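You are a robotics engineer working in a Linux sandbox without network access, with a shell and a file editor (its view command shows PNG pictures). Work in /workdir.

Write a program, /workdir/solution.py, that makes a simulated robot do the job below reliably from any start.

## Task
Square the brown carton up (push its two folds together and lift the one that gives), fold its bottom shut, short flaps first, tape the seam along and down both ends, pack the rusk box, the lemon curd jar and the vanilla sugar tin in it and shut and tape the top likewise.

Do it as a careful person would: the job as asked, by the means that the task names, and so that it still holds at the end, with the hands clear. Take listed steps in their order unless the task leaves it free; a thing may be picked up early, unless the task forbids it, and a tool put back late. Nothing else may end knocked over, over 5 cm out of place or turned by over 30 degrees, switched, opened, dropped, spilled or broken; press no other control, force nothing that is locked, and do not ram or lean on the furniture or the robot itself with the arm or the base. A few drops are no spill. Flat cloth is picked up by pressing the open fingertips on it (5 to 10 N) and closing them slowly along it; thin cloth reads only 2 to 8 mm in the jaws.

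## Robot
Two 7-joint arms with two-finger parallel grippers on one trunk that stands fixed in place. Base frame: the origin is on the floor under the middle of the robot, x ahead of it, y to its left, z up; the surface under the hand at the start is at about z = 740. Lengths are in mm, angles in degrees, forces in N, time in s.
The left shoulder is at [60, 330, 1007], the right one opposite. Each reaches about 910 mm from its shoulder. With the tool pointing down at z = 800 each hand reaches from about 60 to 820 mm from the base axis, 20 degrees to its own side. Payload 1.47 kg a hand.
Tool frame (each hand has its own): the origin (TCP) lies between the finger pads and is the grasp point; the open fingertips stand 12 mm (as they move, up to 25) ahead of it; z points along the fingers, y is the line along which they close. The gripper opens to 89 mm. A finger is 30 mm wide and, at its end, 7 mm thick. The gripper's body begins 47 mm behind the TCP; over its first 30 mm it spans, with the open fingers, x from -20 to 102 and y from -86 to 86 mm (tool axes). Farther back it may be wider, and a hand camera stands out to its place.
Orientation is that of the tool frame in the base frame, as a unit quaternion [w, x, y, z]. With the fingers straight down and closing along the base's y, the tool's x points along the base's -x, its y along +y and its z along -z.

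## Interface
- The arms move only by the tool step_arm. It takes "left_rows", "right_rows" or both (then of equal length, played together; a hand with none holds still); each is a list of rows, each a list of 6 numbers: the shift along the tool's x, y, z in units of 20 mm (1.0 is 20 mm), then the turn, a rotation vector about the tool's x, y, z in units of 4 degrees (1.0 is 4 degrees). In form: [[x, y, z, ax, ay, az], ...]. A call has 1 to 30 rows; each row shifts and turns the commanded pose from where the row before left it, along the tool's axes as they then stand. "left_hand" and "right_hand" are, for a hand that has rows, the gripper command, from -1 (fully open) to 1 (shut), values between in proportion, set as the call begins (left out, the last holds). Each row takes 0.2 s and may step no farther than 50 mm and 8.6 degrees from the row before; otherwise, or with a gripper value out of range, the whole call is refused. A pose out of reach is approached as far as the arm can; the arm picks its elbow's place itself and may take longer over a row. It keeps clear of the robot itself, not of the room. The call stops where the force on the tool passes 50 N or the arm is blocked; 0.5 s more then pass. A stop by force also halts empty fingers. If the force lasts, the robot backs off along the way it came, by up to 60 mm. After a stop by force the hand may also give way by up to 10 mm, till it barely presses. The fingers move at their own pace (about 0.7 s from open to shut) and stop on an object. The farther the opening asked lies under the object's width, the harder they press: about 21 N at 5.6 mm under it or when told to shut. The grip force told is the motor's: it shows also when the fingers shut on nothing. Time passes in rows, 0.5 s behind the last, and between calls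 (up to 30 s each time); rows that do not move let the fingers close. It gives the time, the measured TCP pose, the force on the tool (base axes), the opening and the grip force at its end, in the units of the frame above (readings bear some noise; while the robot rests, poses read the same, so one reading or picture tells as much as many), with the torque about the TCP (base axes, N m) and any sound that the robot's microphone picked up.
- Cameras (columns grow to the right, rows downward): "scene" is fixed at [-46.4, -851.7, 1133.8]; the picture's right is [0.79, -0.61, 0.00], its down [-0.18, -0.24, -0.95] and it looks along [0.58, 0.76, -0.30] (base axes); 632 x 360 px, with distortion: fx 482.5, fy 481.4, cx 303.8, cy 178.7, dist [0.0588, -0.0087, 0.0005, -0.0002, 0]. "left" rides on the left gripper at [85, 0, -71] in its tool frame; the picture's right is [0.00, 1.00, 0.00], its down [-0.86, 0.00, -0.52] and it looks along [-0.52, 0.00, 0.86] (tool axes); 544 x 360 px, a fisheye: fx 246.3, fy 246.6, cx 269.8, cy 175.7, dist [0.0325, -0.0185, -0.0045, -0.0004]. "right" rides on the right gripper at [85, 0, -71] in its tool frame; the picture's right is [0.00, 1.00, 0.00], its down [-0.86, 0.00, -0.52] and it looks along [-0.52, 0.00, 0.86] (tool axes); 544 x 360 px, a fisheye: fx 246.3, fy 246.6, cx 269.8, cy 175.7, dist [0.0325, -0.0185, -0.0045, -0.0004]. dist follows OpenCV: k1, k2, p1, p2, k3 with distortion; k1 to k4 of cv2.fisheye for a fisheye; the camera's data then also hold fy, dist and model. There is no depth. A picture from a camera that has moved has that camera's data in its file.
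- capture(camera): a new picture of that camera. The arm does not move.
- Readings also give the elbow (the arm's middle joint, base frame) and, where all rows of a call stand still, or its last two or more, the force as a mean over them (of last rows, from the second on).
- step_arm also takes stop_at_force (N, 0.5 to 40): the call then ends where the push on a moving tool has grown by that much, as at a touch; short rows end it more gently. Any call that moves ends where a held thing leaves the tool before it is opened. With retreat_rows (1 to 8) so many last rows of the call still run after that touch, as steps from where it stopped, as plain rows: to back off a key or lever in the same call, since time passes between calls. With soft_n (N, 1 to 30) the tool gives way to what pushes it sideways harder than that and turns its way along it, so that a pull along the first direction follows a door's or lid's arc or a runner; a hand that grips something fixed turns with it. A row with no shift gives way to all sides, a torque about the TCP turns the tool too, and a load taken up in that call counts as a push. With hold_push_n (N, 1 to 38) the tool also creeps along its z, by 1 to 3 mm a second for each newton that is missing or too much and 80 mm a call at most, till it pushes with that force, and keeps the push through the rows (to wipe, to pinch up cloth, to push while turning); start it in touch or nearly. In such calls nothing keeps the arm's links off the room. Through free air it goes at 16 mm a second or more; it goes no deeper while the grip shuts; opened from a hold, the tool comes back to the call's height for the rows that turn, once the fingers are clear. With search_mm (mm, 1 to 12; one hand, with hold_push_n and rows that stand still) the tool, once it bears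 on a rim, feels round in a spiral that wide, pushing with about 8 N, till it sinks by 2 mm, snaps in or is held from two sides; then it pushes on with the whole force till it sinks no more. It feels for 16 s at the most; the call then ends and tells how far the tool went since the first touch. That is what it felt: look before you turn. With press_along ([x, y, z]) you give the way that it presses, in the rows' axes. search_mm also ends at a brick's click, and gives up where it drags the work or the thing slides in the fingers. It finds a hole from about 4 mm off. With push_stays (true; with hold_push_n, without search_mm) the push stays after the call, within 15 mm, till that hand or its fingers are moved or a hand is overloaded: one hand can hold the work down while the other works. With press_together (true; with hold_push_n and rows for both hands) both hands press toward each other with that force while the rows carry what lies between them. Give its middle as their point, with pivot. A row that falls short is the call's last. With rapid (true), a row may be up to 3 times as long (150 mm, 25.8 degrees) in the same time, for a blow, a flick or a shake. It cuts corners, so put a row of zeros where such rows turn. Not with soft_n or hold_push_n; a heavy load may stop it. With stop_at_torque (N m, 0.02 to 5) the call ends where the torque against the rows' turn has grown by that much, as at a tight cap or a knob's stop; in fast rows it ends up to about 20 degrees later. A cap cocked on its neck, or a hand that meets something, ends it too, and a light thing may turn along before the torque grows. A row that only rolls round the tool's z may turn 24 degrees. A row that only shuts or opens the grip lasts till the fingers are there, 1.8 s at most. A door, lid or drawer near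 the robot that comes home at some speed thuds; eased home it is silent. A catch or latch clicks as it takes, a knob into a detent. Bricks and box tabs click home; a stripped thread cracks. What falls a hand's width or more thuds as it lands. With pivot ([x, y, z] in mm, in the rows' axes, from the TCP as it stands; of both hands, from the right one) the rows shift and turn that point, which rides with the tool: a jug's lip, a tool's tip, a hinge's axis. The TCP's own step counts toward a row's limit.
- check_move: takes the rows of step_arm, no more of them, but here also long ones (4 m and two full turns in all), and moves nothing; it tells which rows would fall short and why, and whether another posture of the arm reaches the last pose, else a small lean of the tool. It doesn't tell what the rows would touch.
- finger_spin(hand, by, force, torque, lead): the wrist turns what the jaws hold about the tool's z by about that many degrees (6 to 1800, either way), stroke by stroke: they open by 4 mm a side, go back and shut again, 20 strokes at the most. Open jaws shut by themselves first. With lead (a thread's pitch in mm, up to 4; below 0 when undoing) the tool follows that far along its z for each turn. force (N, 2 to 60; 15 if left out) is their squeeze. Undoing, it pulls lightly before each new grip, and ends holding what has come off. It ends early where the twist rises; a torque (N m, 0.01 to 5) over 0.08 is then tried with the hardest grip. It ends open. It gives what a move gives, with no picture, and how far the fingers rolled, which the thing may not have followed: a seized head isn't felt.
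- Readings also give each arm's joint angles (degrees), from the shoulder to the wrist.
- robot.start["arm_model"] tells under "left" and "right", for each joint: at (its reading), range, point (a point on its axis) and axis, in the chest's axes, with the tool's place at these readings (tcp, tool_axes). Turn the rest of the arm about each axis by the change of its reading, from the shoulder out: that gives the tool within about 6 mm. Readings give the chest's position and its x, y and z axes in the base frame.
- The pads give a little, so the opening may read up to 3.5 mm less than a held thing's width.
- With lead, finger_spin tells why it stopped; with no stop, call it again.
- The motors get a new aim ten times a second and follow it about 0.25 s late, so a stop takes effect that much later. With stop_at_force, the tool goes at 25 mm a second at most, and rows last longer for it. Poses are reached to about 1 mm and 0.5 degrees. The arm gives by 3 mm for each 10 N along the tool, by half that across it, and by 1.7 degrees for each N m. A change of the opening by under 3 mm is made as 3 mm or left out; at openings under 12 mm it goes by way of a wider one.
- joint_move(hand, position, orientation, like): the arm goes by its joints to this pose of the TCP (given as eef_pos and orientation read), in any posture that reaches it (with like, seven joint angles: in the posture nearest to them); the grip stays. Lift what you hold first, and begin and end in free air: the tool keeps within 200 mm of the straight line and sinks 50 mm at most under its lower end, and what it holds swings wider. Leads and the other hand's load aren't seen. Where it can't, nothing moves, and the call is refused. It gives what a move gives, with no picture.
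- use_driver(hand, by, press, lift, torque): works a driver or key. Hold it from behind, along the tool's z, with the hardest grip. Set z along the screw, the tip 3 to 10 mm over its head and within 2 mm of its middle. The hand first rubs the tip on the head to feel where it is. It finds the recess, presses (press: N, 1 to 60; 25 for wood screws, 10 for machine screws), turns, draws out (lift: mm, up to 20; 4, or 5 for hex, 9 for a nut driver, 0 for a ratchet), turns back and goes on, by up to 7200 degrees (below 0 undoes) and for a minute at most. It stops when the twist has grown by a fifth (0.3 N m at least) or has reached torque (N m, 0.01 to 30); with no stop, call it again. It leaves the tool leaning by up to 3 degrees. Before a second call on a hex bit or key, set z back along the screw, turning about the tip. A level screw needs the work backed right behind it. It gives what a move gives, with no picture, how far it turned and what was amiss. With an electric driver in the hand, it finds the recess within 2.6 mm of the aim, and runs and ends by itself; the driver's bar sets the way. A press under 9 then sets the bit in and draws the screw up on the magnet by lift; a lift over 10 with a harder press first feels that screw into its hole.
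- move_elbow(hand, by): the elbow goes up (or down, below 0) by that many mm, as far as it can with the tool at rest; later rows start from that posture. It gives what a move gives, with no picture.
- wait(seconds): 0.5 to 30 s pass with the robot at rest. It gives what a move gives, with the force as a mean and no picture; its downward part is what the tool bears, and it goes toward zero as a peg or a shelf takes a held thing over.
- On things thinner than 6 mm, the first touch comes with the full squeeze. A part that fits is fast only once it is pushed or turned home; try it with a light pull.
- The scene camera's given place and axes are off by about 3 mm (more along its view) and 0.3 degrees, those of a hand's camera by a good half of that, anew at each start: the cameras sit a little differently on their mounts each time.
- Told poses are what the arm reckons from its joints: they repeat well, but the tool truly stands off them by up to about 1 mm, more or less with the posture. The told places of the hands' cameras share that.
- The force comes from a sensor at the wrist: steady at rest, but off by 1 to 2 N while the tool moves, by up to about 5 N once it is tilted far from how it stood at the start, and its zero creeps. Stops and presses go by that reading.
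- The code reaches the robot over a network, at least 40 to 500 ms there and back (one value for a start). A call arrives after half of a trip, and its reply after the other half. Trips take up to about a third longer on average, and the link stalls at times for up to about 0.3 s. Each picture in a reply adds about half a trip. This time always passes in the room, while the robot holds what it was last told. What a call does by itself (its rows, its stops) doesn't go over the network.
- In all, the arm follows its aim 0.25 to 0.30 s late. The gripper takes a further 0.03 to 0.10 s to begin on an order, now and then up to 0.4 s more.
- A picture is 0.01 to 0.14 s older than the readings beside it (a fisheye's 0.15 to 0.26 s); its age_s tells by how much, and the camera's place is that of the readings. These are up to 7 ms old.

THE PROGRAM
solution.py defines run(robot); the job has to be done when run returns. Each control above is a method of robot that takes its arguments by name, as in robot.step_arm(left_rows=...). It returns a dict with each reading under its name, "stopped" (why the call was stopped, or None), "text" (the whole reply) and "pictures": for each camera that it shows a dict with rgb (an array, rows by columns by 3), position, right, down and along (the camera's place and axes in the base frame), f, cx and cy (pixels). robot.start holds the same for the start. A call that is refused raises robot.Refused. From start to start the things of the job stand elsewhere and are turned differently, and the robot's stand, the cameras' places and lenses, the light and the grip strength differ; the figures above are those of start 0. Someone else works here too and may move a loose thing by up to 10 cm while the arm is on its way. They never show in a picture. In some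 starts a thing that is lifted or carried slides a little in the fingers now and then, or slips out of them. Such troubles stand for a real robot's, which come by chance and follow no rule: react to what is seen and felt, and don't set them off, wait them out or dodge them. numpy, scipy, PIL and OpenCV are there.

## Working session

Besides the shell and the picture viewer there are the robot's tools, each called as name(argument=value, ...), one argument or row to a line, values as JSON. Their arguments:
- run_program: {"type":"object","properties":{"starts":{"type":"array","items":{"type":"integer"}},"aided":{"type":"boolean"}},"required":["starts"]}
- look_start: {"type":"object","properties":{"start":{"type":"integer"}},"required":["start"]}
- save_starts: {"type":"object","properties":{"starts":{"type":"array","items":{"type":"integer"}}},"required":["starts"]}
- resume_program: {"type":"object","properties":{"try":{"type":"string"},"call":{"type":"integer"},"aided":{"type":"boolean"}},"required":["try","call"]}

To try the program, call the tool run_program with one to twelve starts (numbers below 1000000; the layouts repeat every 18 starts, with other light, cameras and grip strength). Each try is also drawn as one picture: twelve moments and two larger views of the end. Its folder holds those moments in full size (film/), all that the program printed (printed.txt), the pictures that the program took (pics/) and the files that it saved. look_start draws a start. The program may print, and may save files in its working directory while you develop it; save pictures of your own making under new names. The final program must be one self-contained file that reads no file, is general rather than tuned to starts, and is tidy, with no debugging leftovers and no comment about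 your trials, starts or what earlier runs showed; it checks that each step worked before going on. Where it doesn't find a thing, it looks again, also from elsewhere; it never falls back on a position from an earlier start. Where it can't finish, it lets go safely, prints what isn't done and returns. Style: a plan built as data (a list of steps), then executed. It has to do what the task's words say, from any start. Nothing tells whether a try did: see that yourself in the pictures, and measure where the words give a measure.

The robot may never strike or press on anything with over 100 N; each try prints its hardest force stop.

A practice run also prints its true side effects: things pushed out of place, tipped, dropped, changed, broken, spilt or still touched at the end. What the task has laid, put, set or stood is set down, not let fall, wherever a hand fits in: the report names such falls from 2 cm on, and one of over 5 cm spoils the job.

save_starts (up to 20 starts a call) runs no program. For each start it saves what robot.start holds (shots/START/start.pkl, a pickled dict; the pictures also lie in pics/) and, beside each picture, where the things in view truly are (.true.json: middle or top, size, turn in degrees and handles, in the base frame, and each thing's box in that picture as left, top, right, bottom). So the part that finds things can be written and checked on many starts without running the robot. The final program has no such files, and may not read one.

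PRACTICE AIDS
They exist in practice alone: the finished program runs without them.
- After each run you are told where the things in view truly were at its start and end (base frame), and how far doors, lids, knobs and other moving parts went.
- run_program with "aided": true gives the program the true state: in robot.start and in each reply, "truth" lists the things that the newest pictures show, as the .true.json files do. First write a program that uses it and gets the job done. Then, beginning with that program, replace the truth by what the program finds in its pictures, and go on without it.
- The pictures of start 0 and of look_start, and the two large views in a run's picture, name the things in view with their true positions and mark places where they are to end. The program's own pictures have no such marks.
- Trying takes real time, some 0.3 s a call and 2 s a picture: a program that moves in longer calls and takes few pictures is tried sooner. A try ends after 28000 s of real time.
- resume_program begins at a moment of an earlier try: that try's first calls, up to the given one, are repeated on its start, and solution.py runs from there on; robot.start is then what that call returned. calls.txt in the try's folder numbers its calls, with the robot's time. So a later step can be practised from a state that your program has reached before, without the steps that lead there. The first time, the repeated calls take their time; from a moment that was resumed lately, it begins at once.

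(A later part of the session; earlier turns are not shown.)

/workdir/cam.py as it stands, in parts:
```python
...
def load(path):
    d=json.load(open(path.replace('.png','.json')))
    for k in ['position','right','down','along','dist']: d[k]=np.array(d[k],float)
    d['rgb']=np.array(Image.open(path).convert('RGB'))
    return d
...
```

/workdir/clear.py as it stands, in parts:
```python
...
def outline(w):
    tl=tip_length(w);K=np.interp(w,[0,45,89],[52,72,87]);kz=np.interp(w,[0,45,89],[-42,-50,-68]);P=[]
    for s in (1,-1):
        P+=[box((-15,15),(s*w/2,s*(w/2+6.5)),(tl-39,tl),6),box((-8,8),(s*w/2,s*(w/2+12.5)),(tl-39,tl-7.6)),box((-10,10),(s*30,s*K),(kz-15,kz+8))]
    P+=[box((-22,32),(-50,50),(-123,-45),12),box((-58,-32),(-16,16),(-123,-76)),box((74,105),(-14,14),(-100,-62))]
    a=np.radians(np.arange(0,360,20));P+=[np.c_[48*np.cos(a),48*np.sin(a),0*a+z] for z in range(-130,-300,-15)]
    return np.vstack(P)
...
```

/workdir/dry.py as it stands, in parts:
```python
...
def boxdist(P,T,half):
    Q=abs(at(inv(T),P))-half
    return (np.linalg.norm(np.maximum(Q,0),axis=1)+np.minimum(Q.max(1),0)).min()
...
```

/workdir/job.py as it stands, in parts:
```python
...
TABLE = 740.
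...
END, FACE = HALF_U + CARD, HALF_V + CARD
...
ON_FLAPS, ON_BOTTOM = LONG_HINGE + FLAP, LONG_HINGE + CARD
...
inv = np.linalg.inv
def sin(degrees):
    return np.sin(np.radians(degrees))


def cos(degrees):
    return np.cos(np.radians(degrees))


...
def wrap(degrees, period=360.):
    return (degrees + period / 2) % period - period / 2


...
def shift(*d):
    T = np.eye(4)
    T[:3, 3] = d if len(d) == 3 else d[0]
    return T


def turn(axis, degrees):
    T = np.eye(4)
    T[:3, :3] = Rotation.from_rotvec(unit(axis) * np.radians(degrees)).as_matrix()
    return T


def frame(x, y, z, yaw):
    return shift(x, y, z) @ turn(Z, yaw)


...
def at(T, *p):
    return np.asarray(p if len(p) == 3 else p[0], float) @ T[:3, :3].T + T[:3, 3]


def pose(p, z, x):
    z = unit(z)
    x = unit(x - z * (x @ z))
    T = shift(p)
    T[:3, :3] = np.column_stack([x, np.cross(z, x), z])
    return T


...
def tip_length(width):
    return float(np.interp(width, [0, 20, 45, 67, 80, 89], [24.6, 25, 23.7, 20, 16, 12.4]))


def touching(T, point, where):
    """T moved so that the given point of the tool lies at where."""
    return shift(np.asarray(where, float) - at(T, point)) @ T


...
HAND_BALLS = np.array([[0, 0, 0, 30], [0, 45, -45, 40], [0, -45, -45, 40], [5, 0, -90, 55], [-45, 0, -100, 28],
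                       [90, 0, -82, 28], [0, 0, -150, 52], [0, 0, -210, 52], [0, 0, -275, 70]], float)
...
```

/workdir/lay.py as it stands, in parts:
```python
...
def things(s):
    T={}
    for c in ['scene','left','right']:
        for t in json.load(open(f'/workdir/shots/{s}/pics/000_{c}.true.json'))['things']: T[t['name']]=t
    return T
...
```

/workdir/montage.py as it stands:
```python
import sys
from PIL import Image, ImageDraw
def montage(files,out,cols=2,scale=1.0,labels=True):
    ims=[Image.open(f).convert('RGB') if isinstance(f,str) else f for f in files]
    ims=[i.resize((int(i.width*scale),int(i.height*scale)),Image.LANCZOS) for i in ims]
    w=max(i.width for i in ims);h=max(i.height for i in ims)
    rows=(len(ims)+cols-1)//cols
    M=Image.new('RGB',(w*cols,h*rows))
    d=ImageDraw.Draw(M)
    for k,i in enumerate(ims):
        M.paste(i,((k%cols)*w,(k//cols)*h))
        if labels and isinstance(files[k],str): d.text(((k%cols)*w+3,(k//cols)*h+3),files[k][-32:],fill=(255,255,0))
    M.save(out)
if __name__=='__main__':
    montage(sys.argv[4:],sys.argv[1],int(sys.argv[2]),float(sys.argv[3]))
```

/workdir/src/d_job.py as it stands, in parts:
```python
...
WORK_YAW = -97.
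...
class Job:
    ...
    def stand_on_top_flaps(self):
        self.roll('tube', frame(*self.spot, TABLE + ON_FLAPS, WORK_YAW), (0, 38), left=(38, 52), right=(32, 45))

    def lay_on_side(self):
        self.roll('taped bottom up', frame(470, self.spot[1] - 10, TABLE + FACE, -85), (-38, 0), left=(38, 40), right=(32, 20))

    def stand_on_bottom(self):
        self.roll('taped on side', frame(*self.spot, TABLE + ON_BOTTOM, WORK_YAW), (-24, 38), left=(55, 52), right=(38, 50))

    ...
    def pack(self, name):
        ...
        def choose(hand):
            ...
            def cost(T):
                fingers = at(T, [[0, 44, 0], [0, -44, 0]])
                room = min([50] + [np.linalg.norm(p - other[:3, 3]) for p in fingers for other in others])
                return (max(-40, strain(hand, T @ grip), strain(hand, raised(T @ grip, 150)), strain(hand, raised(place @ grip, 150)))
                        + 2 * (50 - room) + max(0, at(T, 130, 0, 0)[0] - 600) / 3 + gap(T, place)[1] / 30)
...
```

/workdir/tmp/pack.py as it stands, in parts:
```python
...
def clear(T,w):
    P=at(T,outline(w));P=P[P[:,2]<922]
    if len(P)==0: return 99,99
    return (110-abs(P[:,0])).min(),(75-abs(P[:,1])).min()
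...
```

```bash
cd /workdir; cat dev.py; cat solution.py; cat tmp/main_plan.py; cat dry.py; cat build.sh src/c_eyes.py; cat shots.py; cat cam.py
```

```text
"""dev wrapper: builds job.py from src/, truth-driven eyes, logging, resume at step boundaries"""
import sys,os,pickle,json,time,importlib.util
sys.path.insert(0,'/workdir')
import numpy as np
import job as J
from job import *
np.set_printoptions(precision=1,suppress=True,linewidth=200)
def tdict(t):
    if isinstance(t,dict): t=t.get('things',t)
    return {x['name'].replace('brown carton ',''):x for x in (t or [])}
def brief(T):
    c=T.get('brown carton')
    return (f"{c['centre']} {c['yaw']} {c['tilt']} " if c else '')+' '.join(f"{''.join(w[0] for w in k.split()) if 'bottom' not in k else k[0]+'Bf'}={x['now']:.0f}" for k,x in sorted(T.items()) if 'now' in x)
class Counter:
    def __init__(s,robot): s.r=robot;s.n=0;s.start=robot.start;s.Refused=robot.Refused;s.last=None;s.moved=0;s.shots=[];s.tag=''
    def __getattr__(s,k):
        f=getattr(s.r,k)
        def g(**a):
            r=f(**a);s.n+=1;s.last=r
            if k=='capture':
                s.shots.append(dict(n=s.n,tag=s.tag,cam=a['camera'],pic=r['pictures'][a['camera']],truth=r.get('truth')))
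                pickle.dump(s.shots[-1],open(f'shot_{s.n:03d}.pkl','wb'))
            elif k!='check_move':
                s.moved=s.n
                hs=[h for h in HANDS if h+'_rows' in a or a.get('hand')==h]
                print(f"  #{s.n} t{r['clock']:.0f} {k[:4]}{len(a.get(hs[0]+'_rows',[])) if hs else ''}",*[f"{h[0]}:{np.array(r[h+'_eef_pos']).round().astype(int)} F{np.array(r[h+'_force'])} w{r[h+'_width']:.0f} q{np.array(r[h+'_joint angles']).round().astype(int)}".replace('  ',' ').replace('  ',' ') for h in hs],(r['stopped'] or '')[:90],*[l for l in r['text'].split('\n') if 'sound' in l.lower()])
            return r
        return g
def GUNVIEW(rig): return 0
class TrueEyes(J.Eyes):
    def __init__(s,rig): s.rig=rig
    def T(s,cams=('right',),need=None):
        out={}
        for c in cams:
            s.rig.picture(c);out.update(tdict(s.rig.robot.last.get('truth')))
            if need and need in out: break
        return out
    def view(s,hand,point,heading,height,clear=0):
        cam=np.array(point,float)+height*Z+0.27*height*toward(heading)
        s.rig.travel(clear,**{hand:downward(cam-85*toward(heading)-71*Z,heading)})
    def boxview(s,prior,state):
        top=FACE if state in('tube','taped on side') else ON_BOTTOM+(20 if state=='shut' else 0) if state in('shut','taped bottom up') else ON_FLAPS-15
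        s.view('right',at(prior,*((90,35) if state=='shut' else (15,8)),top),yaw_of(prior)+90,230,prior[2,3]+top+70)
    def flat_carton(s,prior=None):
        if prior is None: c=tdict(s.rig.robot.start['truth'])['brown carton']
        else:
            s.rig.robot.tag='flat';s.view('right',at(prior,75,0,0),0,330,900);c=s.T()['brown carton']
        return frame(*c['centre'][:2],TABLE,c['yaw'])
    def gun(s,prior=None):
        if prior is None:
            c=tdict(s.rig.robot.start['truth']).get('red tape gun')
            if c is None: s.view('right',[450,-550,TABLE],0,350,1000);c=s.T()['red tape gun']
        else:
            s.rig.robot.tag='gun';s.view('right',at(prior,-175,45,0),yaw_of(prior),200,GUNVIEW(s.rig));c=s.T()['red tape gun']
        return frame(*c['centre'][:2],GUN_LEVEL,c['yaw'])@shift(141.5,-50.5,0)
    def good(s,name,prior=None,hand=None):
        if prior is None: c=tdict(s.rig.robot.start['truth'])[name]
        else:
            s.rig.robot.tag='good '+name;c=s.T((hand,))[name]
        return frame(*c['centre'][:2],TABLE+10,c['yaw'])
    def box(s,prior,state):
        s.rig.robot.tag='box '+state
        s.boxview(prior,state)
        T=s.T(('right','scene','left'),'brown carton');print('   TRUE',state,brief(T))
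        c=T['brown carton'];yaw=yaw_of(prior)+wrap(c['yaw']-yaw_of(prior),180)
        F=frame(*c['centre'][:2],prior[2,3],yaw)
        if 45<c['tilt']<135: F=min((F@shift(0,d,0) for d in (76.6,-76.6)),key=lambda A:gap(A,prior)[0])
        print('   off prior',at(inv(prior),F[:3,3]),round(yaw-yaw_of(prior),1));return F
import clear
TRACE=set()
def watch(job):
    rig=job.rig;play=rig.play
    def logged(paths,grips,**o):
        w={h:grips.get(h,rig.width(h)) for h in HANDS};n=len(next(iter(paths.values())));d=[];g=[];low=[]
        for k in [*range(0,n,2),n-1]:
            T={h:paths[h][k] if h in paths else rig.aim[h] for h in HANDS}
            d.append(clear.hands(T['left'],w['left'],T['right'],w['right']))
            if job.in_hand is not None:
                G=at(T['right']@inv(job.in_hand),clear.GUN)
                g.append(clear.tree(int(w['left']/5)*5).query(at(inv(T['left']),G))[0].min())
        if min(d)<25 or (g and min(g)<25): print(f'   ! hands {min(d):.0f} at row {2*np.argmin(d)}/{n}',f'gun-left {min(g):.0f} at {2*np.argmin(g)}' if g else '')
        r=play(paths,grips,**o)
        if rig.robot.step in TRACE:
            rig.robot.tag='trace';rig.picture('scene');print('      >',brief(tdict(rig.robot.last.get('truth'))))
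        return r
    rig.play=logged
def session(robot,plan,resume=None,eyes=TrueEyes):
    """plan: list of (method name,args...) or callables; resume=(run, step index)"""
    R=Counter(robot);job=J.Job(R)
    if eyes: job.eyes=eyes(job.rig)
    first=0;saved={};watch(job)
    if resume:
        saved=pickle.load(open(f'/workdir/runs/{resume[0]}/states.pkl','rb'));first=resume[1]
        saved={k:v for k,v in saved.items() if k<=first}
        n,aim,state=pickle.loads(saved[first]);R.n=R.moved=n;job.rig.aim=aim;job.__dict__.update(state)
    for i,st in enumerate(plan):
        if i<first: continue
        saved[i]=pickle.dumps((R.moved,job.rig.aim,{k:v for k,v in job.__dict__.items() if k not in('rig','eyes')}))
        pickle.dump(saved,open('states.pkl','wb'))
        R.step=i;print(f'== step {i} (resume call {R.moved})',st if not callable(st) else st.__name__)
        try:
            st(job) if callable(st) else getattr(job,st[0])(*st[1:])
        except Trouble as e:
            print('TROUBLE',e)
            R.tag='trouble'
            for c in('scene','left','right'): job.rig.picture(c);print('   TRUE',brief(tdict(R.last.get('truth'))))
            return
    saved[len(plan)]=pickle.dumps((R.moved,job.rig.aim,{k:v for k,v in job.__dict__.items() if k not in('rig','eyes')}))
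    pickle.dump(saved,open('states.pkl','wb'));print(f'== end {len(plan)} (resume call {R.moved})')
def peek(job,cams=('scene',)):
    job.rig.robot.tag='peek'
    for c in cams: job.rig.picture(c);print('   TRUE',brief(tdict(job.rig.robot.last.get('truth'))))
import sys; sys.path.insert(0,'/workdir')
from dev import *
TAPE=[('lay_tape',),peek,('last_leg',),peek,('cut',45),peek,('cut',38),peek,('cut',33),peek,('leave_tape',),lambda j:peek(j,('scene','left')),('put_gun_down',)]
PLAN=[('survey',),('park_gun',),('slide_flat',),('square_up',),('stand_on_top_flaps',),('fold_short_flaps','bottom up',145),('fold_long_flaps','bottom short'),*TAPE,
 ('lay_on_side',),('stand_on_bottom',),('bend_long_flaps','open',0,-97,-40),*[('pack',n) for n in GOODS],('bend_long_flaps','splayed',-47,35,-5),
 ('fold_short_flaps','open',122),('fold_long_flaps','top short'),*TAPE,('return_gun',),('withdraw','left','right')]
def run(robot): TRACE.update([26,27,28]);session(robot,PLAN,('046_start0',26))
import sys; sys.path.insert(0,'/workdir')
from dev import *
TAPE=[('lay_tape',),peek,('last_leg',),peek,('cut',45),peek,('cut',38),peek,('cut',33),peek,('leave_tape',),lambda j:peek(j,('scene','left')),('put_gun_down',)]
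PLAN=[('survey',),('park_gun',),('slide_flat',),('square_up',),('stand_on_top_flaps',),('fold_short_flaps','bottom up',145),('fold_long_flaps','bottom short'),*TAPE,
 ('lay_on_side',),('stand_on_bottom',),('bend_long_flaps','open',0,-97,-40),*[('pack',n) for n in GOODS],('bend_long_flaps','splayed',-47,35,-5),
 ('fold_short_flaps','open',122),('fold_long_flaps','top short'),*TAPE,('return_gun',),('withdraw','left','right')]
def run(robot): session(robot,PLAN[:20],('039_start0',7))
"""kinematic dry run of the plan on the 18 layouts: clearances and reach (dev only)"""
import sys,pickle,traceback
sys.path.insert(0,'/workdir')
import numpy as np,job as J,clear,lay,kin,dev
from job import *
def boxdist(P,T,half):
    Q=abs(at(inv(T),P))-half
    return (np.linalg.norm(np.maximum(Q,0),axis=1)+np.minimum(Q.max(1),0)).min()
class Fake:
    class Refused(Exception): pass
    def __init__(s,n):
        s.start=pickle.load(open(f'/workdir/shots/{n}/start.pkl','rb'));s.T=lay.things(n);s.tag=''
        c=s.T['brown carton']['centre']
        s.T.setdefault('red tape gun',dict(centre=[460,c[1]-380,770],yaw=5))
        s.T.setdefault('carton leaflet',dict(centre=[c[0]+300,c[1]+200,873],yaw=-90))
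class DryEyes(dev.TrueEyes):
    def flat_carton(s,prior=None):
        if prior is None: c=s.rig.robot.T['brown carton'];return frame(*c['centre'][:2],TABLE,c['yaw'])
        s.view('right',at(prior,75,0,0),0,330,900);return prior
    def gun(s,prior=None):
        if prior is None:
            s.view('right',[450,-550,TABLE],0,350,1000);c=s.rig.robot.T['red tape gun'];return frame(*c['centre'][:2],GUN_LEVEL,c['yaw'])@shift(141.5,-50.5,0)
        s.view('right',at(prior,-175,45,0),yaw_of(prior),200,0);return prior
    def good(s,name,prior=None,hand=None):
        c=s.rig.robot.T[name];return frame(*c['centre'][:2],BOARD,c['yaw'])
    def box(s,prior,state):
        s.boxview(prior,state);return prior
def twist(h,T,q):
    axis=np.cross(-Z,T[:3,2]);tilt=axis/(np.linalg.norm(axis)+1e-9)*np.arccos(np.clip(-T[2,2],-1,1))
    t=-SIDE[h]*(bearing(Rotation.from_rotvec(-tilt).apply(T[:3,0]))-bearing(at(T,0,0,-200)-SHOULDER[h]))
    q=q.copy();q[6]+=wrap(t-q[6]);return q
def dry(n,plan,eyes=DryEyes,only=None):
    R=Fake(n);job=J.Job(R);rig=job.rig;job.eyes=eyes(rig);rig.reading=dict(R.start)
    arms={h:kin.Arm(R.start,h) for h in HANDS};q={h:arms[h].q0.copy() for h in HANDS};W={h:89 for h in HANDS}
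    rig.tool=lambda h:rig.aim[h];rig.joints=lambda h:q[h];rig.width=lambda h:W[h];rig.force=lambda h:np.zeros(3);rig.torque=lambda h:np.zeros(3)
    J.require=lambda c,m:None
    job.feel=lambda hand,place,d,o,w,f:(rig.move(**{hand:shift(o*(job.box[:3,:3]@d))@place}),o)[1]
    worst={};st=dict(step='',rows=0,travel=False);tr=rig.travel
    def travel(*a,**k):
        st['travel']=True
        try: return tr(*a,**k)
        finally: st['travel']=False
    rig.travel=travel
    def note(kind,val,limit):
        if val<limit:
            f=[x for x in traceback.extract_stack() if x.filename.endswith('job.py') and x.name not in('move','travel','play','grip')]
            key=(st['step'],kind,f[-1].name+':'+str(f[-1].lineno) if f else '');worst[key]=min(worst.get(key,1e9),val)
    L=R.T['carton leaflet'];LT=frame(*L['centre'][:2],740,L['yaw'])@shift(0,-96,0)@turn(X,-27)@shift(0,0,148)
    def play(paths,grips,**o):
        cnt=len(next(iter(paths.values())));st['rows']+=cnt+3*(1+cnt//30);W.update(grips)
        for k in [*range(1,cnt,2),cnt-1]:
            T={h:paths[h][k] if h in paths else rig.aim[h] for h in HANDS}
            note('hands',clear.hands(T['left'],W['left'],T['right'],W['right']),12)
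            for h in paths:
                P=at(T[h],clear.outline(int(W[h]/5)*5))
                if h=='right' and job.in_hand is not None:
                    G=at(T['right']@inv(job.in_hand),clear.GUN);P=np.vstack([P,G])
                    note('gun-left',clear.tree(int(W['left']/5)*5).query(at(inv(T['left']),G))[0].min(),12)
                q[h]=twist(h,T[h],q[h]);R_=np.linalg.norm(at(T[h],0,0,-270)-SHOULDER[h])
                note(h+' reach',700-R_,0);note(h+' near',R_-275,0)
                note(h+' j7',158-abs(q[h][6]),0)
                note(h+' table',P[:,2].min()-740,-9 if 'tape' in st['step'] or 'gun' in st['step'] else -.5);note(h+' leaflet',boxdist(P,LT,[210,3,150]),20)
                for name,G in job.goods.items():
                    if name not in st['step'] and (G[2,3]==BOARD or 'pack' in st['step']): note(h+' '+name,boxdist(P,G@shift(0,0,21),np.array(GOODS[name])/2*[.9,.9,1]),6)
                if job.gun is not None and job.in_hand is None and 'gun' not in st['step'] and 'tape' not in st['step']:
                    note(h+' gun',clear.tree(int(W[h]/5)*5).query(at(inv(T[h])@job.gun,clear.GUN))[0].min(),15)
                if (st['travel'] or job.in_hand is not None and h=='right' and cnt>55) and job.box is not None and k<cnt-4 and k>3:
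                    z=job.box[2,3]-740;half=[END,ON_FLAPS,FACE] if abs(z-FACE)<1 else [END,FACE,ON_BOTTOM if st.get('shut') else ON_FLAPS]
                    note(h+' box',boxdist(P,job.box,half),8)
        for h in paths: rig.aim[h]=paths[h][-1]
        return False
    rig.play=play;rig.release=lambda h,w:W.update({h:w})
    for i,s in enumerate(plan):
        if callable(s): continue
        st['step']=f'{i} '+' '.join(map(str,s));st['shut']=s[0] in('lay_tape','leave_tape','put_gun_down','lay_on_side','return_gun','withdraw','cut')
        try: getattr(job,s[0])(*s[1:])
        except Trouble as e: print(n,st['step'],'TROUBLE',e,[x.lineno for x in traceback.extract_tb(e.__traceback__)],[rig.aim[h][:3,3].round() for h in HANDS],[q[h].round() for h in HANDS]);break
    return worst,st['rows']*.2,job
if __name__=='__main__':
    import solution
    allw={}
    for n in [int(a) for a in sys.argv[1:]] or range(18):
        w,t,job=dry(n,solution.PLAN);print(n,job.spot.round(),f'{t:.0f}s',end=' | ',flush=True)
        for k,v in w.items(): allw.setdefault(k,[]).append((round(v),n))
    print()
    for k,v in sorted(allw.items(),key=lambda x:int(x[0][0].split()[0]))[:45]: print(*k,sep=' | ',end=' ');print(len(v),sorted(v)[:4])
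#!/bin/sh
cd /workdir && cat src/[a-z]_*.py > job.py && python -c "import job"
# ---------------------------------------------------------------- seeing
class Eyes:
    def __init__(self, rig):
        self.rig = rig


"""shots.py run [indices] [crop l t r b] : montage of the pickled shots of a run -> tmp/v.png"""
import sys,glob,pickle
from PIL import Image,ImageDraw
def sheet(run,pick=None,crop=None,scale=1.,cols=3,out='/workdir/tmp/v.png'):
    fs=sorted(glob.glob(f'/workdir/runs/{run}*/shot_*.pkl'))
    S=[pickle.load(open(f,'rb')) for f in fs]
    S=[s for s in S if pick is None or (pick(s) if callable(pick) else s['n'] in pick)]
    ims=[]
    for s in S:
        im=Image.fromarray(s['pic']['rgb'])
        if crop: im=im.crop(crop)
        im=im.resize((int(im.width*scale),int(im.height*scale)),Image.LANCZOS);ImageDraw.Draw(im).text((3,3),f"{s['n']} {s['cam']} {s['tag']}",fill='yellow');ims.append(im)
    w,h=max(i.width for i in ims),max(i.height for i in ims)
    o=Image.new('RGB',(w*min(cols,len(ims)),h*((len(ims)+cols-1)//cols)))
    for k,i in enumerate(ims): o.paste(i,(k%cols*w,k//cols*h))
    o.save(out);print([s['n'] for s in S])
import numpy as np, json, cv2
from PIL import Image
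def load(path):
    d=json.load(open(path.replace('.png','.json')))
    for k in ['position','right','down','along','dist']: d[k]=np.array(d[k],float)
    d['rgb']=np.array(Image.open(path).convert('RGB'))
    return d
def project(c,P):
    P=np.asarray(P,float);D=P-c['position']
    x,y,z=D@c['right'],D@c['down'],D@c['along']
    k=c['dist']
    if c['model']=='fisheye':
        r=np.hypot(x,y)+1e-9;t=np.arctan2(r,z);t2=t*t
        td=t*(1+k[0]*t2+k[1]*t2**2+k[2]*t2**3+k[3]*t2**4)
        td=np.where(t>1.35,10,td)
        u,v=x/r*td,y/r*td
    else:
        a,b=x/z,y/z;r2=a*a+b*b;s=1+k[0]*r2+k[1]*r2*r2+k[4]*r2**3
        u=a*s+2*k[2]*a*b+k[3]*(r2+2*a*a);v=b*s+k[2]*(r2+2*b*b)+2*k[3]*a*b
    return np.stack([c['cx']+c['f']*u,c['cy']+c['fy']*v],-1)
def rays(c,uv):
    uv=np.asarray(uv,float);u=(uv[...,0]-c['cx'])/c['f'];v=(uv[...,1]-c['cy'])/c['fy'];k=c['dist']
    if c['model']=='fisheye':
        td=np.hypot(u,v)+1e-9;t=td.copy()
        for _ in range(12):
            t2=t*t;t=td/(1+k[0]*t2+k[1]*t2**2+k[2]*t2**3+k[3]*t2**4)
        x,y,z=np.sin(t)*u/td,np.sin(t)*v/td,np.cos(t)
    else:
        x,y=u.copy(),v.copy()
        for _ in range(10):
            r2=x*x+y*y;s=1+k[0]*r2+k[1]*r2*r2;x,y=u/s,v/s
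        z=np.ones_like(x)
    d=x[...,None]*c['right']+y[...,None]*c['down']+z[...,None]*c['along']
    return d/np.linalg.norm(d,axis=-1,keepdims=True)
def hit(c,uv,z):
    d=rays(c,uv);return c['position']+d*((z-c['position'][2])/d[...,2])[...,None]
def plane(c,o,eu,ev,w,h,s=1.0):
    U,V=np.meshgrid(np.arange(w)*s,np.arange(h)*s)
    P=np.asarray(o,float)+U[...,None]*np.asarray(eu,float)+V[...,None]*np.asarray(ev,float)
    m=project(c,P).astype(np.float32)
    return cv2.remap(c['rgb'],m[...,0],m[...,1],cv2.INTER_CUBIC)
def tri(obs):
    A=np.zeros((3,3));b=np.zeros(3)
    for c,uv in obs:
        d=rays(c,uv);M=np.eye(3)-np.outer(d,d);A+=M;b+=M@c['position']
    return np.linalg.solve(A,b)
```

```bash
cd /workdir; cat tmp/stance.py; ls runs | tail -8
```

```text
import sys;sys.path.insert(0,'/workdir')
import pickle,kin,clear,numpy as np
from job import *
np.set_printoptions(precision=0,suppress=True,linewidth=200)
st=pickle.load(open('shots/0/start.pkl','rb'));A=kin.Arm(st,'left')
def hand(c,contact,slope,wrist,off=0):
    T=pose(np.zeros(3),[cos(slope),0,-sin(slope)],-Z);T=touching(T,[-15,0,tip_length(45)],[-(END+off),0,0])
    return c@shift(0,*contact)@turn(X,wrist)@T
def ik(T,q0,j3=5):
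    best=None
    for j5 in (-90,0,90,170):
        q=np.array([35,10,j3,130,j5,50,0.])
        f=lambda x:(lambda F:np.r_[(F[:3,3]-T[:3,3])/300,Rotation.from_matrix(F[:3,:3]@T[:3,:3].T).as_rotvec()])(A.fk(np.r_[x[:2],j3,x[2:]])[0])
        r=optimize.least_squares(f,np.delete(q,2));q=np.r_[r.x[:2],j3,r.x[2:]];q=wrap(q)
        if r.cost<1e-6 and q[5]>0: return q
    return q
for name,c,goal,contact,opts in (('tube',frame(450,-200,TABLE+FACE,-90),frame(430,-170,TABLE+ON_FLAPS,-97),(0,38),[(38,52),(38,35),(30,35),(30,45),(38,25)]),
  ('third',frame(470,-180,TABLE+FACE,-85),frame(430,-170,TABLE+ON_BOTTOM,-97),(-24,38),[(55,52),(45,35)]),
  ('third95',frame(470,-180,TABLE+FACE,-97),frame(430,-170,TABLE+ON_BOTTOM,-97),(-24,38),[(55,52),(45,45),(45,35),(38,35),(38,45),(33,40)]),
  ('third105',frame(470,-180,TABLE+FACE,-105),frame(430,-170,TABLE+ON_BOTTOM,-97),(-24,38),[(45,45),(38,45)])):
  for o in opts:
    a,b=hand(c,contact,*o,32),hand(goal@turn(X,-90),contact,*o)
    P=at(b,clear.outline(45));low=P[P[:,2]<800]
    print(name,o,ik(a,0),'near',np.linalg.norm(at(a,WRIST)-SHOULDER['left']).round(),ik(b,0),'low',(clear.lowest(a,45)-740).round(),(P[:,2].min()-740).round(),'u',at(inv(goal),low)[:,0].min().round() if len(low) else '')
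040_start0
041_start0
042_start0
043_start0
044_start0
045_start0
046_start0
047_start0
```

```bash
cd /workdir; python - <<'E'
import re
s=open('src/d_job.py').read()
s=s.replace("(0, 38), left=(38, 52), right=(32, 45))","(0, 38), left=(38, 38), right=(32, 45))")
s=s.replace("TABLE + FACE, -85), (-38, 0)","TABLE + FACE, WORK_YAW), (-38, 0)")
s=s.replace("left=(55, 52), right=(38, 50))","left=(48, 45), right=(38, 50))")
s=s.replace("""                return (max(-40, strain""","""                body = at(inv(F) @ T @ grip, HAND_BALLS[:, :3])
                spare = np.linalg.norm(np.maximum(abs(body) - [END, FACE + 60, ON_FLAPS], 0), axis=1) - HAND_BALLS[:, 3]
                room = min(room, spare.min() + 25)
                return (max(-40, strain""")
open('src/d_job.py','w').write(s)
E
./build.sh; cp tmp/main_plan.py solution.py; time python dry.py
```

```text
0 [ 425. -172.] 633s | 1 [ 425. -170.] 641s | 2 [ 425. -249.] 631s | 3 [ 425. -170.] 644s | 4 [ 428. -170.] 644s | 5 [ 436. -170.] 641s | 6 [ 425. -170.] 645s | 7 [ 425. -170.] 637s | 8 [ 425. -170.] 642s | 9 [ 425. -198.] 636s | 10 [ 425. -170.] 628s | 11 [ 425. -170.] 640s | 12 [ 425. -170.] 642s | 13 [ 425. -170.] 634s | 14 [ 425. -170.] 644s | 15 [ 425. -198.] 642s | 16 [ 425. -278.] 629s | 17 [ 425. -170.] 642s | 
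0 survey | right j7 | survey:350 8 [(-19, 1), (-15, 11), (-15, 15), (-12, 0)]
0 survey | left j7 | withdraw:362 6 [(-17, 12), (-15, 7), (-11, 3), (-11, 6)]
2 slide_flat | right reach | slide_flat:444 1 [(-3, 16)]
4 stand_on_top_flaps | left leaflet | roll:551 3 [(-3, 1), (4, 9), (18, 0)]
4 stand_on_top_flaps | left leaflet | roll:552 3 [(-2, 1), (1, 9), (15, 0)]
4 stand_on_top_flaps | left leaflet | roll:548 2 [(-3, 1), (8, 9)]
5 fold_short_flaps bottom up 145 | left leaflet | find_box:369 1 [(20, 9)]
19 put_gun_down | right table | put_gun_down:424 18 [(-17, 0), (-17, 1), (-17, 2), (-17, 3)]
20 lay_on_side | left leaflet | roll:548 3 [(-2, 1), (3, 9), (17, 0)]
20 lay_on_side | left leaflet | roll:551 3 [(-3, 1), (-2, 9), (12, 0)]
20 lay_on_side | left leaflet | roll:552 3 [(-3, 1), (-3, 9), (9, 0)]
21 stand_on_bottom | left leaflet | roll:548 3 [(-3, 1), (-3, 9), (11, 0)]
21 stand_on_bottom | left leaflet | roll:551 3 [(-3, 1), (-3, 9), (7, 0)]
21 stand_on_bottom | left leaflet | roll:552 3 [(-3, 1), (-3, 9), (4, 0)]
21 stand_on_bottom | left leaflet | find_box:369 2 [(15, 9), (19, 1)]
21 stand_on_bottom | left rusk box | roll:551 5 [(4, 1), (4, 4), (4, 5), (4, 9)]
21 stand_on_bottom | left rusk box | roll:552 4 [(4, 5), (4, 9), (5, 1), (6, 4)]
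21 stand_on_bottom | left lemon curd jar | roll:552 1 [(2, 10)]
21 stand_on_bottom | left vanilla sugar tin | roll:551 1 [(4, 11)]
22 bend_long_flaps open 0 -97 -40 | left leaflet | find_box:369 1 [(17, 1)]
22 bend_long_flaps open 0 -97 -40 | right leaflet | bend_long_flaps:638 1 [(13, 1)]
23 pack rusk box | left leaflet | pack:719 1 [(18, 1)]
25 pack vanilla sugar tin | left leaflet | pack:718 1 [(17, 6)]
25 pack vanilla sugar tin | left leaflet | pack:719 1 [(1, 6)]
25 pack vanilla sugar tin | left leaflet | pack:720 1 [(7, 6)]
26 bend_long_flaps splayed -47 35 -5 | right leaflet | bend_long_flaps:637 1 [(7, 1)]
26 bend_long_flaps splayed -47 35 -5 | right leaflet | bend_long_flaps:638 1 [(20, 1)]
41 put_gun_down | right table | put_gun_down:424 18 [(-17, 0), (-17, 1), (-17, 2), (-17, 3)]
42 return_gun | right reach | drag_gun:390 1 [(-1, 16)]
real	1m40.719s
user	1m32.961s
sys	0m0.206s
```

```bash
cd /workdir; cat > tmp/stance2.py <<'E'
import sys;sys.path.insert(0,'/workdir')
import pickle,kin,clear,lay,numpy as np
from job import *
from dry import boxdist
np.set_printoptions(precision=0,suppress=True,linewidth=200)
st=pickle.load(open('shots/0/start.pkl','rb'));A=kin.Arm(st,'left')
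def hand(c,contact,slope,wrist,off=0):
    T=pose(np.zeros(3),[cos(slope),0,-sin(slope)],-Z);T=touching(T,[-15,0,tip_length(45)],[-(END+off),0,0])
    return c@shift(0,*contact)@turn(X,wrist)@T
def ik(T,j3=5):
    for j5 in (90,0,170,-90):
        q=np.array([35,10,j3,130,j5,50,0.])
        f=lambda x:(lambda F:np.r_[(F[:3,3]-T[:3,3])/300,Rotation.from_matrix(F[:3,:3]@T[:3,:3].T).as_rotvec()])(A.fk(np.r_[x[:2],j3,x[2:]])[0])
        r=optimize.least_squares(f,np.delete(q,2));q=np.r_[r.x[:2],j3,r.x[2:]];q=wrap(q)
        if r.cost<1e-6 and q[5]>0: return q
    return q
for n in range(18):
    T=lay.things(n);L=T.get('carton leaflet');print(n,L and (L['centre'],L['yaw']),T['brown carton']['centre'])
LT={}
for n in (0,1,9):
    L=lay.things(n)['carton leaflet'];LT[n]=frame(*L['centre'][:2],740,L['yaw'])@shift(0,-96,0)@turn(X,-27)@shift(0,0,148)
for name,c,goal,contact in (('tube',frame(450,-200,TABLE+FACE,-90),frame(425,-170,TABLE+ON_FLAPS,-97),(0,38)),
  ('third',frame(450,-180,TABLE+FACE,-97),frame(425,-170,TABLE+ON_BOTTOM,-97),(-24,38))):
  for o in [(s,w) for s in (30,38,46,55) for w in (40,48,56)]:
    a,b=hand(c,contact,*o,32),hand(goal@turn(X,-90),contact,*o,22)
    P=at(b,clear.outline(45));low=P[P[:,2]<800]
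    print(name,o,ik(a)[4:6],'low',(P[:,2].min()-740).round(),'leaf',[round(boxdist(P,T,[210,3,150])) for T in LT.values()])
E
python tmp/stance2.py; grep -A14 "step 4 " runs/039_start0/printed.txt runs/035_start0/printed.txt| head -30;  grep -A12 "step 21 " runs/046_start0/printed.txt
```

```text
0 ([698.0, 23.0, 873.0], -90.0) [399.0, -190.0, 742.0]
1 None [369.0, -206.0, 742.0]
2 ([828.0, -35.0, 873.0], -94.0) [417.0, -209.0, 742.0]
3 ([736.0, 146.0, 873.0], -97.0) [421.0, -54.0, 742.0]
4 None [508.0, -181.0, 742.0]
5 ([787.0, 82.0, 873.0], -74.0) [516.0, -166.0, 742.0]
6 None [435.0, -2.0, 742.0]
7 ([761.0, 160.0, 873.0], -89.0) [426.0, -72.0, 742.0]
8 None [498.0, -124.0, 742.0]
9 None [382.0, -175.0, 742.0]
10 None [459.0, -179.0, 742.0]
11 ([730.0, 53.0, 873.0], -99.0) [381.0, -183.0, 742.0]
12 ([782.0, 150.0, 873.0], -109.0) [423.0, -40.0, 742.0]
13 ([735.0, 90.0, 873.0], -86.0) [385.0, -80.0, 742.0]
14 None [452.0, -45.0, 742.0]
15 ([761.0, -67.0, 873.0], -89.0) [413.0, -229.0, 742.0]
16 None [458.0, -285.0, 742.0]
17 ([776.0, 60.0, 873.0], -99.0) [361.0, -94.0, 742.0]
runs/035_start0/printed.txt:== step 4 (resume call 36) ('stand_on_top_flaps',)
runs/035_start0/printed.txt-  #37 t114 step15 r:[ 434 -212 1068] F[0.1 0.2 0.1] w59 q[ 14 -17 3 118 1 79 16] 
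runs/035_start0/printed.txt-   TRUE tube [448.0, -207.0, 742.0] -88.0 0 bBf=0 btf=0 bw=97 lBf=0 ltf=0 lw=83 rBf=0 rtf=-0 rw=83
runs/035_start0/printed.txt-   off prior [ 4.  -1.1  0. ] 1.0
runs/035_start0/printed.txt-  #39 t122 step30 l:[440 -34 927] F[-1. -0.3 -2.8] w45 q[ 159 -37 -118 154 -4 -58 -94] r:[ 451 -374 932] F[-1.5 1.9 -0.5] w45 q[ 24 -3 -63 145 71 76 -32] 
runs/035_start0/printed.txt-  #40 t123 step3 l:[439 -37 857] F[-0.5 -0.2 -2.7] w45 q[ 165 -59 -126 149 -11 -68 -115] r:[ 451 -379 857] F[-1.7 2.2 -0.4] w45 q[ 15 25 -57 142 85 96 -46] 
runs/035_start0/printed.txt-  #41 t125 step4 l:[440 -48 858] F[-0.7 0.1 -2.8] w45 q[ 165 -62 -123 147 -8 -67 -119] r:[ 451 -366 858] F[-1.2 2.2 -0.1] w45 q[ 17 23 -58 144 86 94 -46] 
runs/035_start0/printed.txt-  #42 t127 step10 l:[442 -67 857] F[-1.5 6.7 -2. ] w45 q[ 168 -62 -122 144 -5 -68 -120] r:[ 450 -349 859] F[-1.1 -3.9 -0.7] w45 q[ 21 21 -59 146 88 92 -46] 
runs/035_start0/printed.txt-  #43 t129 step3 l:[442 -67 857] F[-1.6 8.9 -1.3] w46 q[ 168 -63 -122 144 -5 -68 -120] r:[ 451 -349 859] F[-1. -7.3 -1. ] w45 q[ 21 20 -59 147 88 91 -46] 
runs/035_start0/printed.txt-  #44 t135 step30 l:[484 -37 884] F[ 0.1 8.3 -0.7] w46 q[ 150 -48 -116 111 20 46 -75] r:[ 449 -318 885] F[-2.3 -6.8 -1.2] w45 q[ 27 25 -55 121 56 98 55] 
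runs/035_start0/printed.txt-  #45 t137 step3 l:[484 -37 877] F[ 0.8 8.8 -0.8] w46 q[ 151 -49 -118 109 20 48 -73] r:[ 448 -316 879] F[-1.7 -6.8 -1.3] w46 q[ 26 27 -54 120 56 99 57] 
runs/035_start0/printed.txt-  #46 t138 step4 l:[484 -37 869] F[1.8 8.2 1.5] w46 q[ 152 -50 -119 109 21 48 -74] r:[ 448 -317 869] F[-2.5 -7. -0.5] w46 q[ 25 28 -53 120 56 99 56] 
runs/035_start0/printed.txt-  #47 t140 step5 l:[485 -6 869] F[-0.3 0.2 -0.3] w45 q[ 147 -49 -118 111 20 50 -76] r:[ 444 -347 869] F[-1.4 1.5 -0.9] w45 q[ 20 30 -53 117 54 102 53] 
runs/035_start0/printed.txt-== step 5 (resume call 47) ('fold_short_flaps', 'bottom up', 140)
runs/035_start0/printed.txt-  #48 t145 step23 r:[ 410 -179 1116] F[ 0.2 -0.2 0.2] w45 q[ 54 -20 -24 110 -8 88 38] 
== step 21 (resume call 133) ('stand_on_bottom',)
  #134 t336 step3 l:[449 77 920] F[-0.5 0.9 -0.7] w43 q[ 28 21 -24 117 65 92 94] 
  #135 t343 step27 r:[ 457 -197 1056] F[0.3 0.5 0. ] w44 q[ 10 -12 8 115 1 77 12] 
   TRUE taped on side [470.0, -183.0, 895.0] -85.0 180 bBf=90 bw=88 fBf=90 ftf=0 ltf=0 lw=92 rBf=90 rtf=-0 rw=92
   off prior [ 1.4 -0.1  0. ] 0.0
  #137 t349 step22 l:[422 -16 863] F[-1. -0.5 -2.3] w43 q[-51 -28 101 142 175 24 -31] r:[ 459 -358 858] F[-1.3 1.9 -0.9] w44 q[ 1 14 -37 140 76 81 -30] 
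  #138 t350 step4 l:[425 -30 863] F[-1.1 -0.1 -2.3] w43 q[-52 -31 104 139 175 23 -27] r:[ 458 -344 858] F[-1.8 1.9 -0.8] w44 q[ 2 13 -36 142 77 79 -29] 
  #139 t353 step10 l:[426 -46 862] F[-3.3 7.9 -1.7] w44 q[-50 -43 104 136 167 22 -8] r:[ 457 -326 860] F[ 0.1 -5. -0.3] w44 q[ 4 10 -35 144 79 76 -29] 
  #140 t360 step30 l:[487 -39 842] F[-0.5 8.2 0.7] w44 q[-126 -48 138 87 68 95 90] r:[ 449 -318 836] F[-0.8 -6.1 -2.4] w45 q[ 8 32 -34 115 52 97 63] 
  #141 t361 step3 l:[488 -38 835] F[-0.3 8.1 0.7] w44 q[-128 -50 139 84 68 98 91] r:[ 448 -317 830] F[-0.7 -5.5 -2.5] w45 q[ 7 34 -33 114 52 98 65] 
  #142 t362 step4 l:[488 -38 824] F[-0.4 9. 1.1] w44 q[-128 -52 139 84 69 97 90] r:[ 448 -317 820] F[-1. -6.2 -1.7] w45 q[ 7 35 -33 113 52 98 64] 
  #143 t364 step6 l:[489 -18 887] F[0. 0.6 0.4] w43 q[-128 -45 136 85 65 102 92] r:[ 444 -338 880] F[-0.8 2. -1.2] w44 q[ 5 29 -35 112 48 104 68] 
== step 22 (resume call 143) ('bend_long_flaps', 'open', 0, -97, -40)Traceback (most recent call last):
  File "/workdir/tmp/stance2.py", line 21, in <module>
    L=lay.things(n)['carton leaflet'];LT[n]=frame(*L['centre'][:2],740,L['yaw'])@shift(0,-96,0)@turn(X,-27)@shift(0,0,148)
      ~~~~~~~~~~~~~^^^^^^^^^^^^^^^^^^
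KeyError: 'carton leaflet'
```

```bash
cd /workdir; ls shots/1 shots/1/pics; python montage.py tmp/v.png 3 0.8 $(for n in 0 1 9 4 6 8 10 14 16; do echo shots/$n/pics/000_scene.png; done)
```

```text
shots/1:
pics
start.pkl

shots/1/pics:
000_left.json
000_left.png
000_left.true.json
000_right.json
000_right.png
000_right.true.json
000_scene.json
000_scene.png
000_scene.true.json
```

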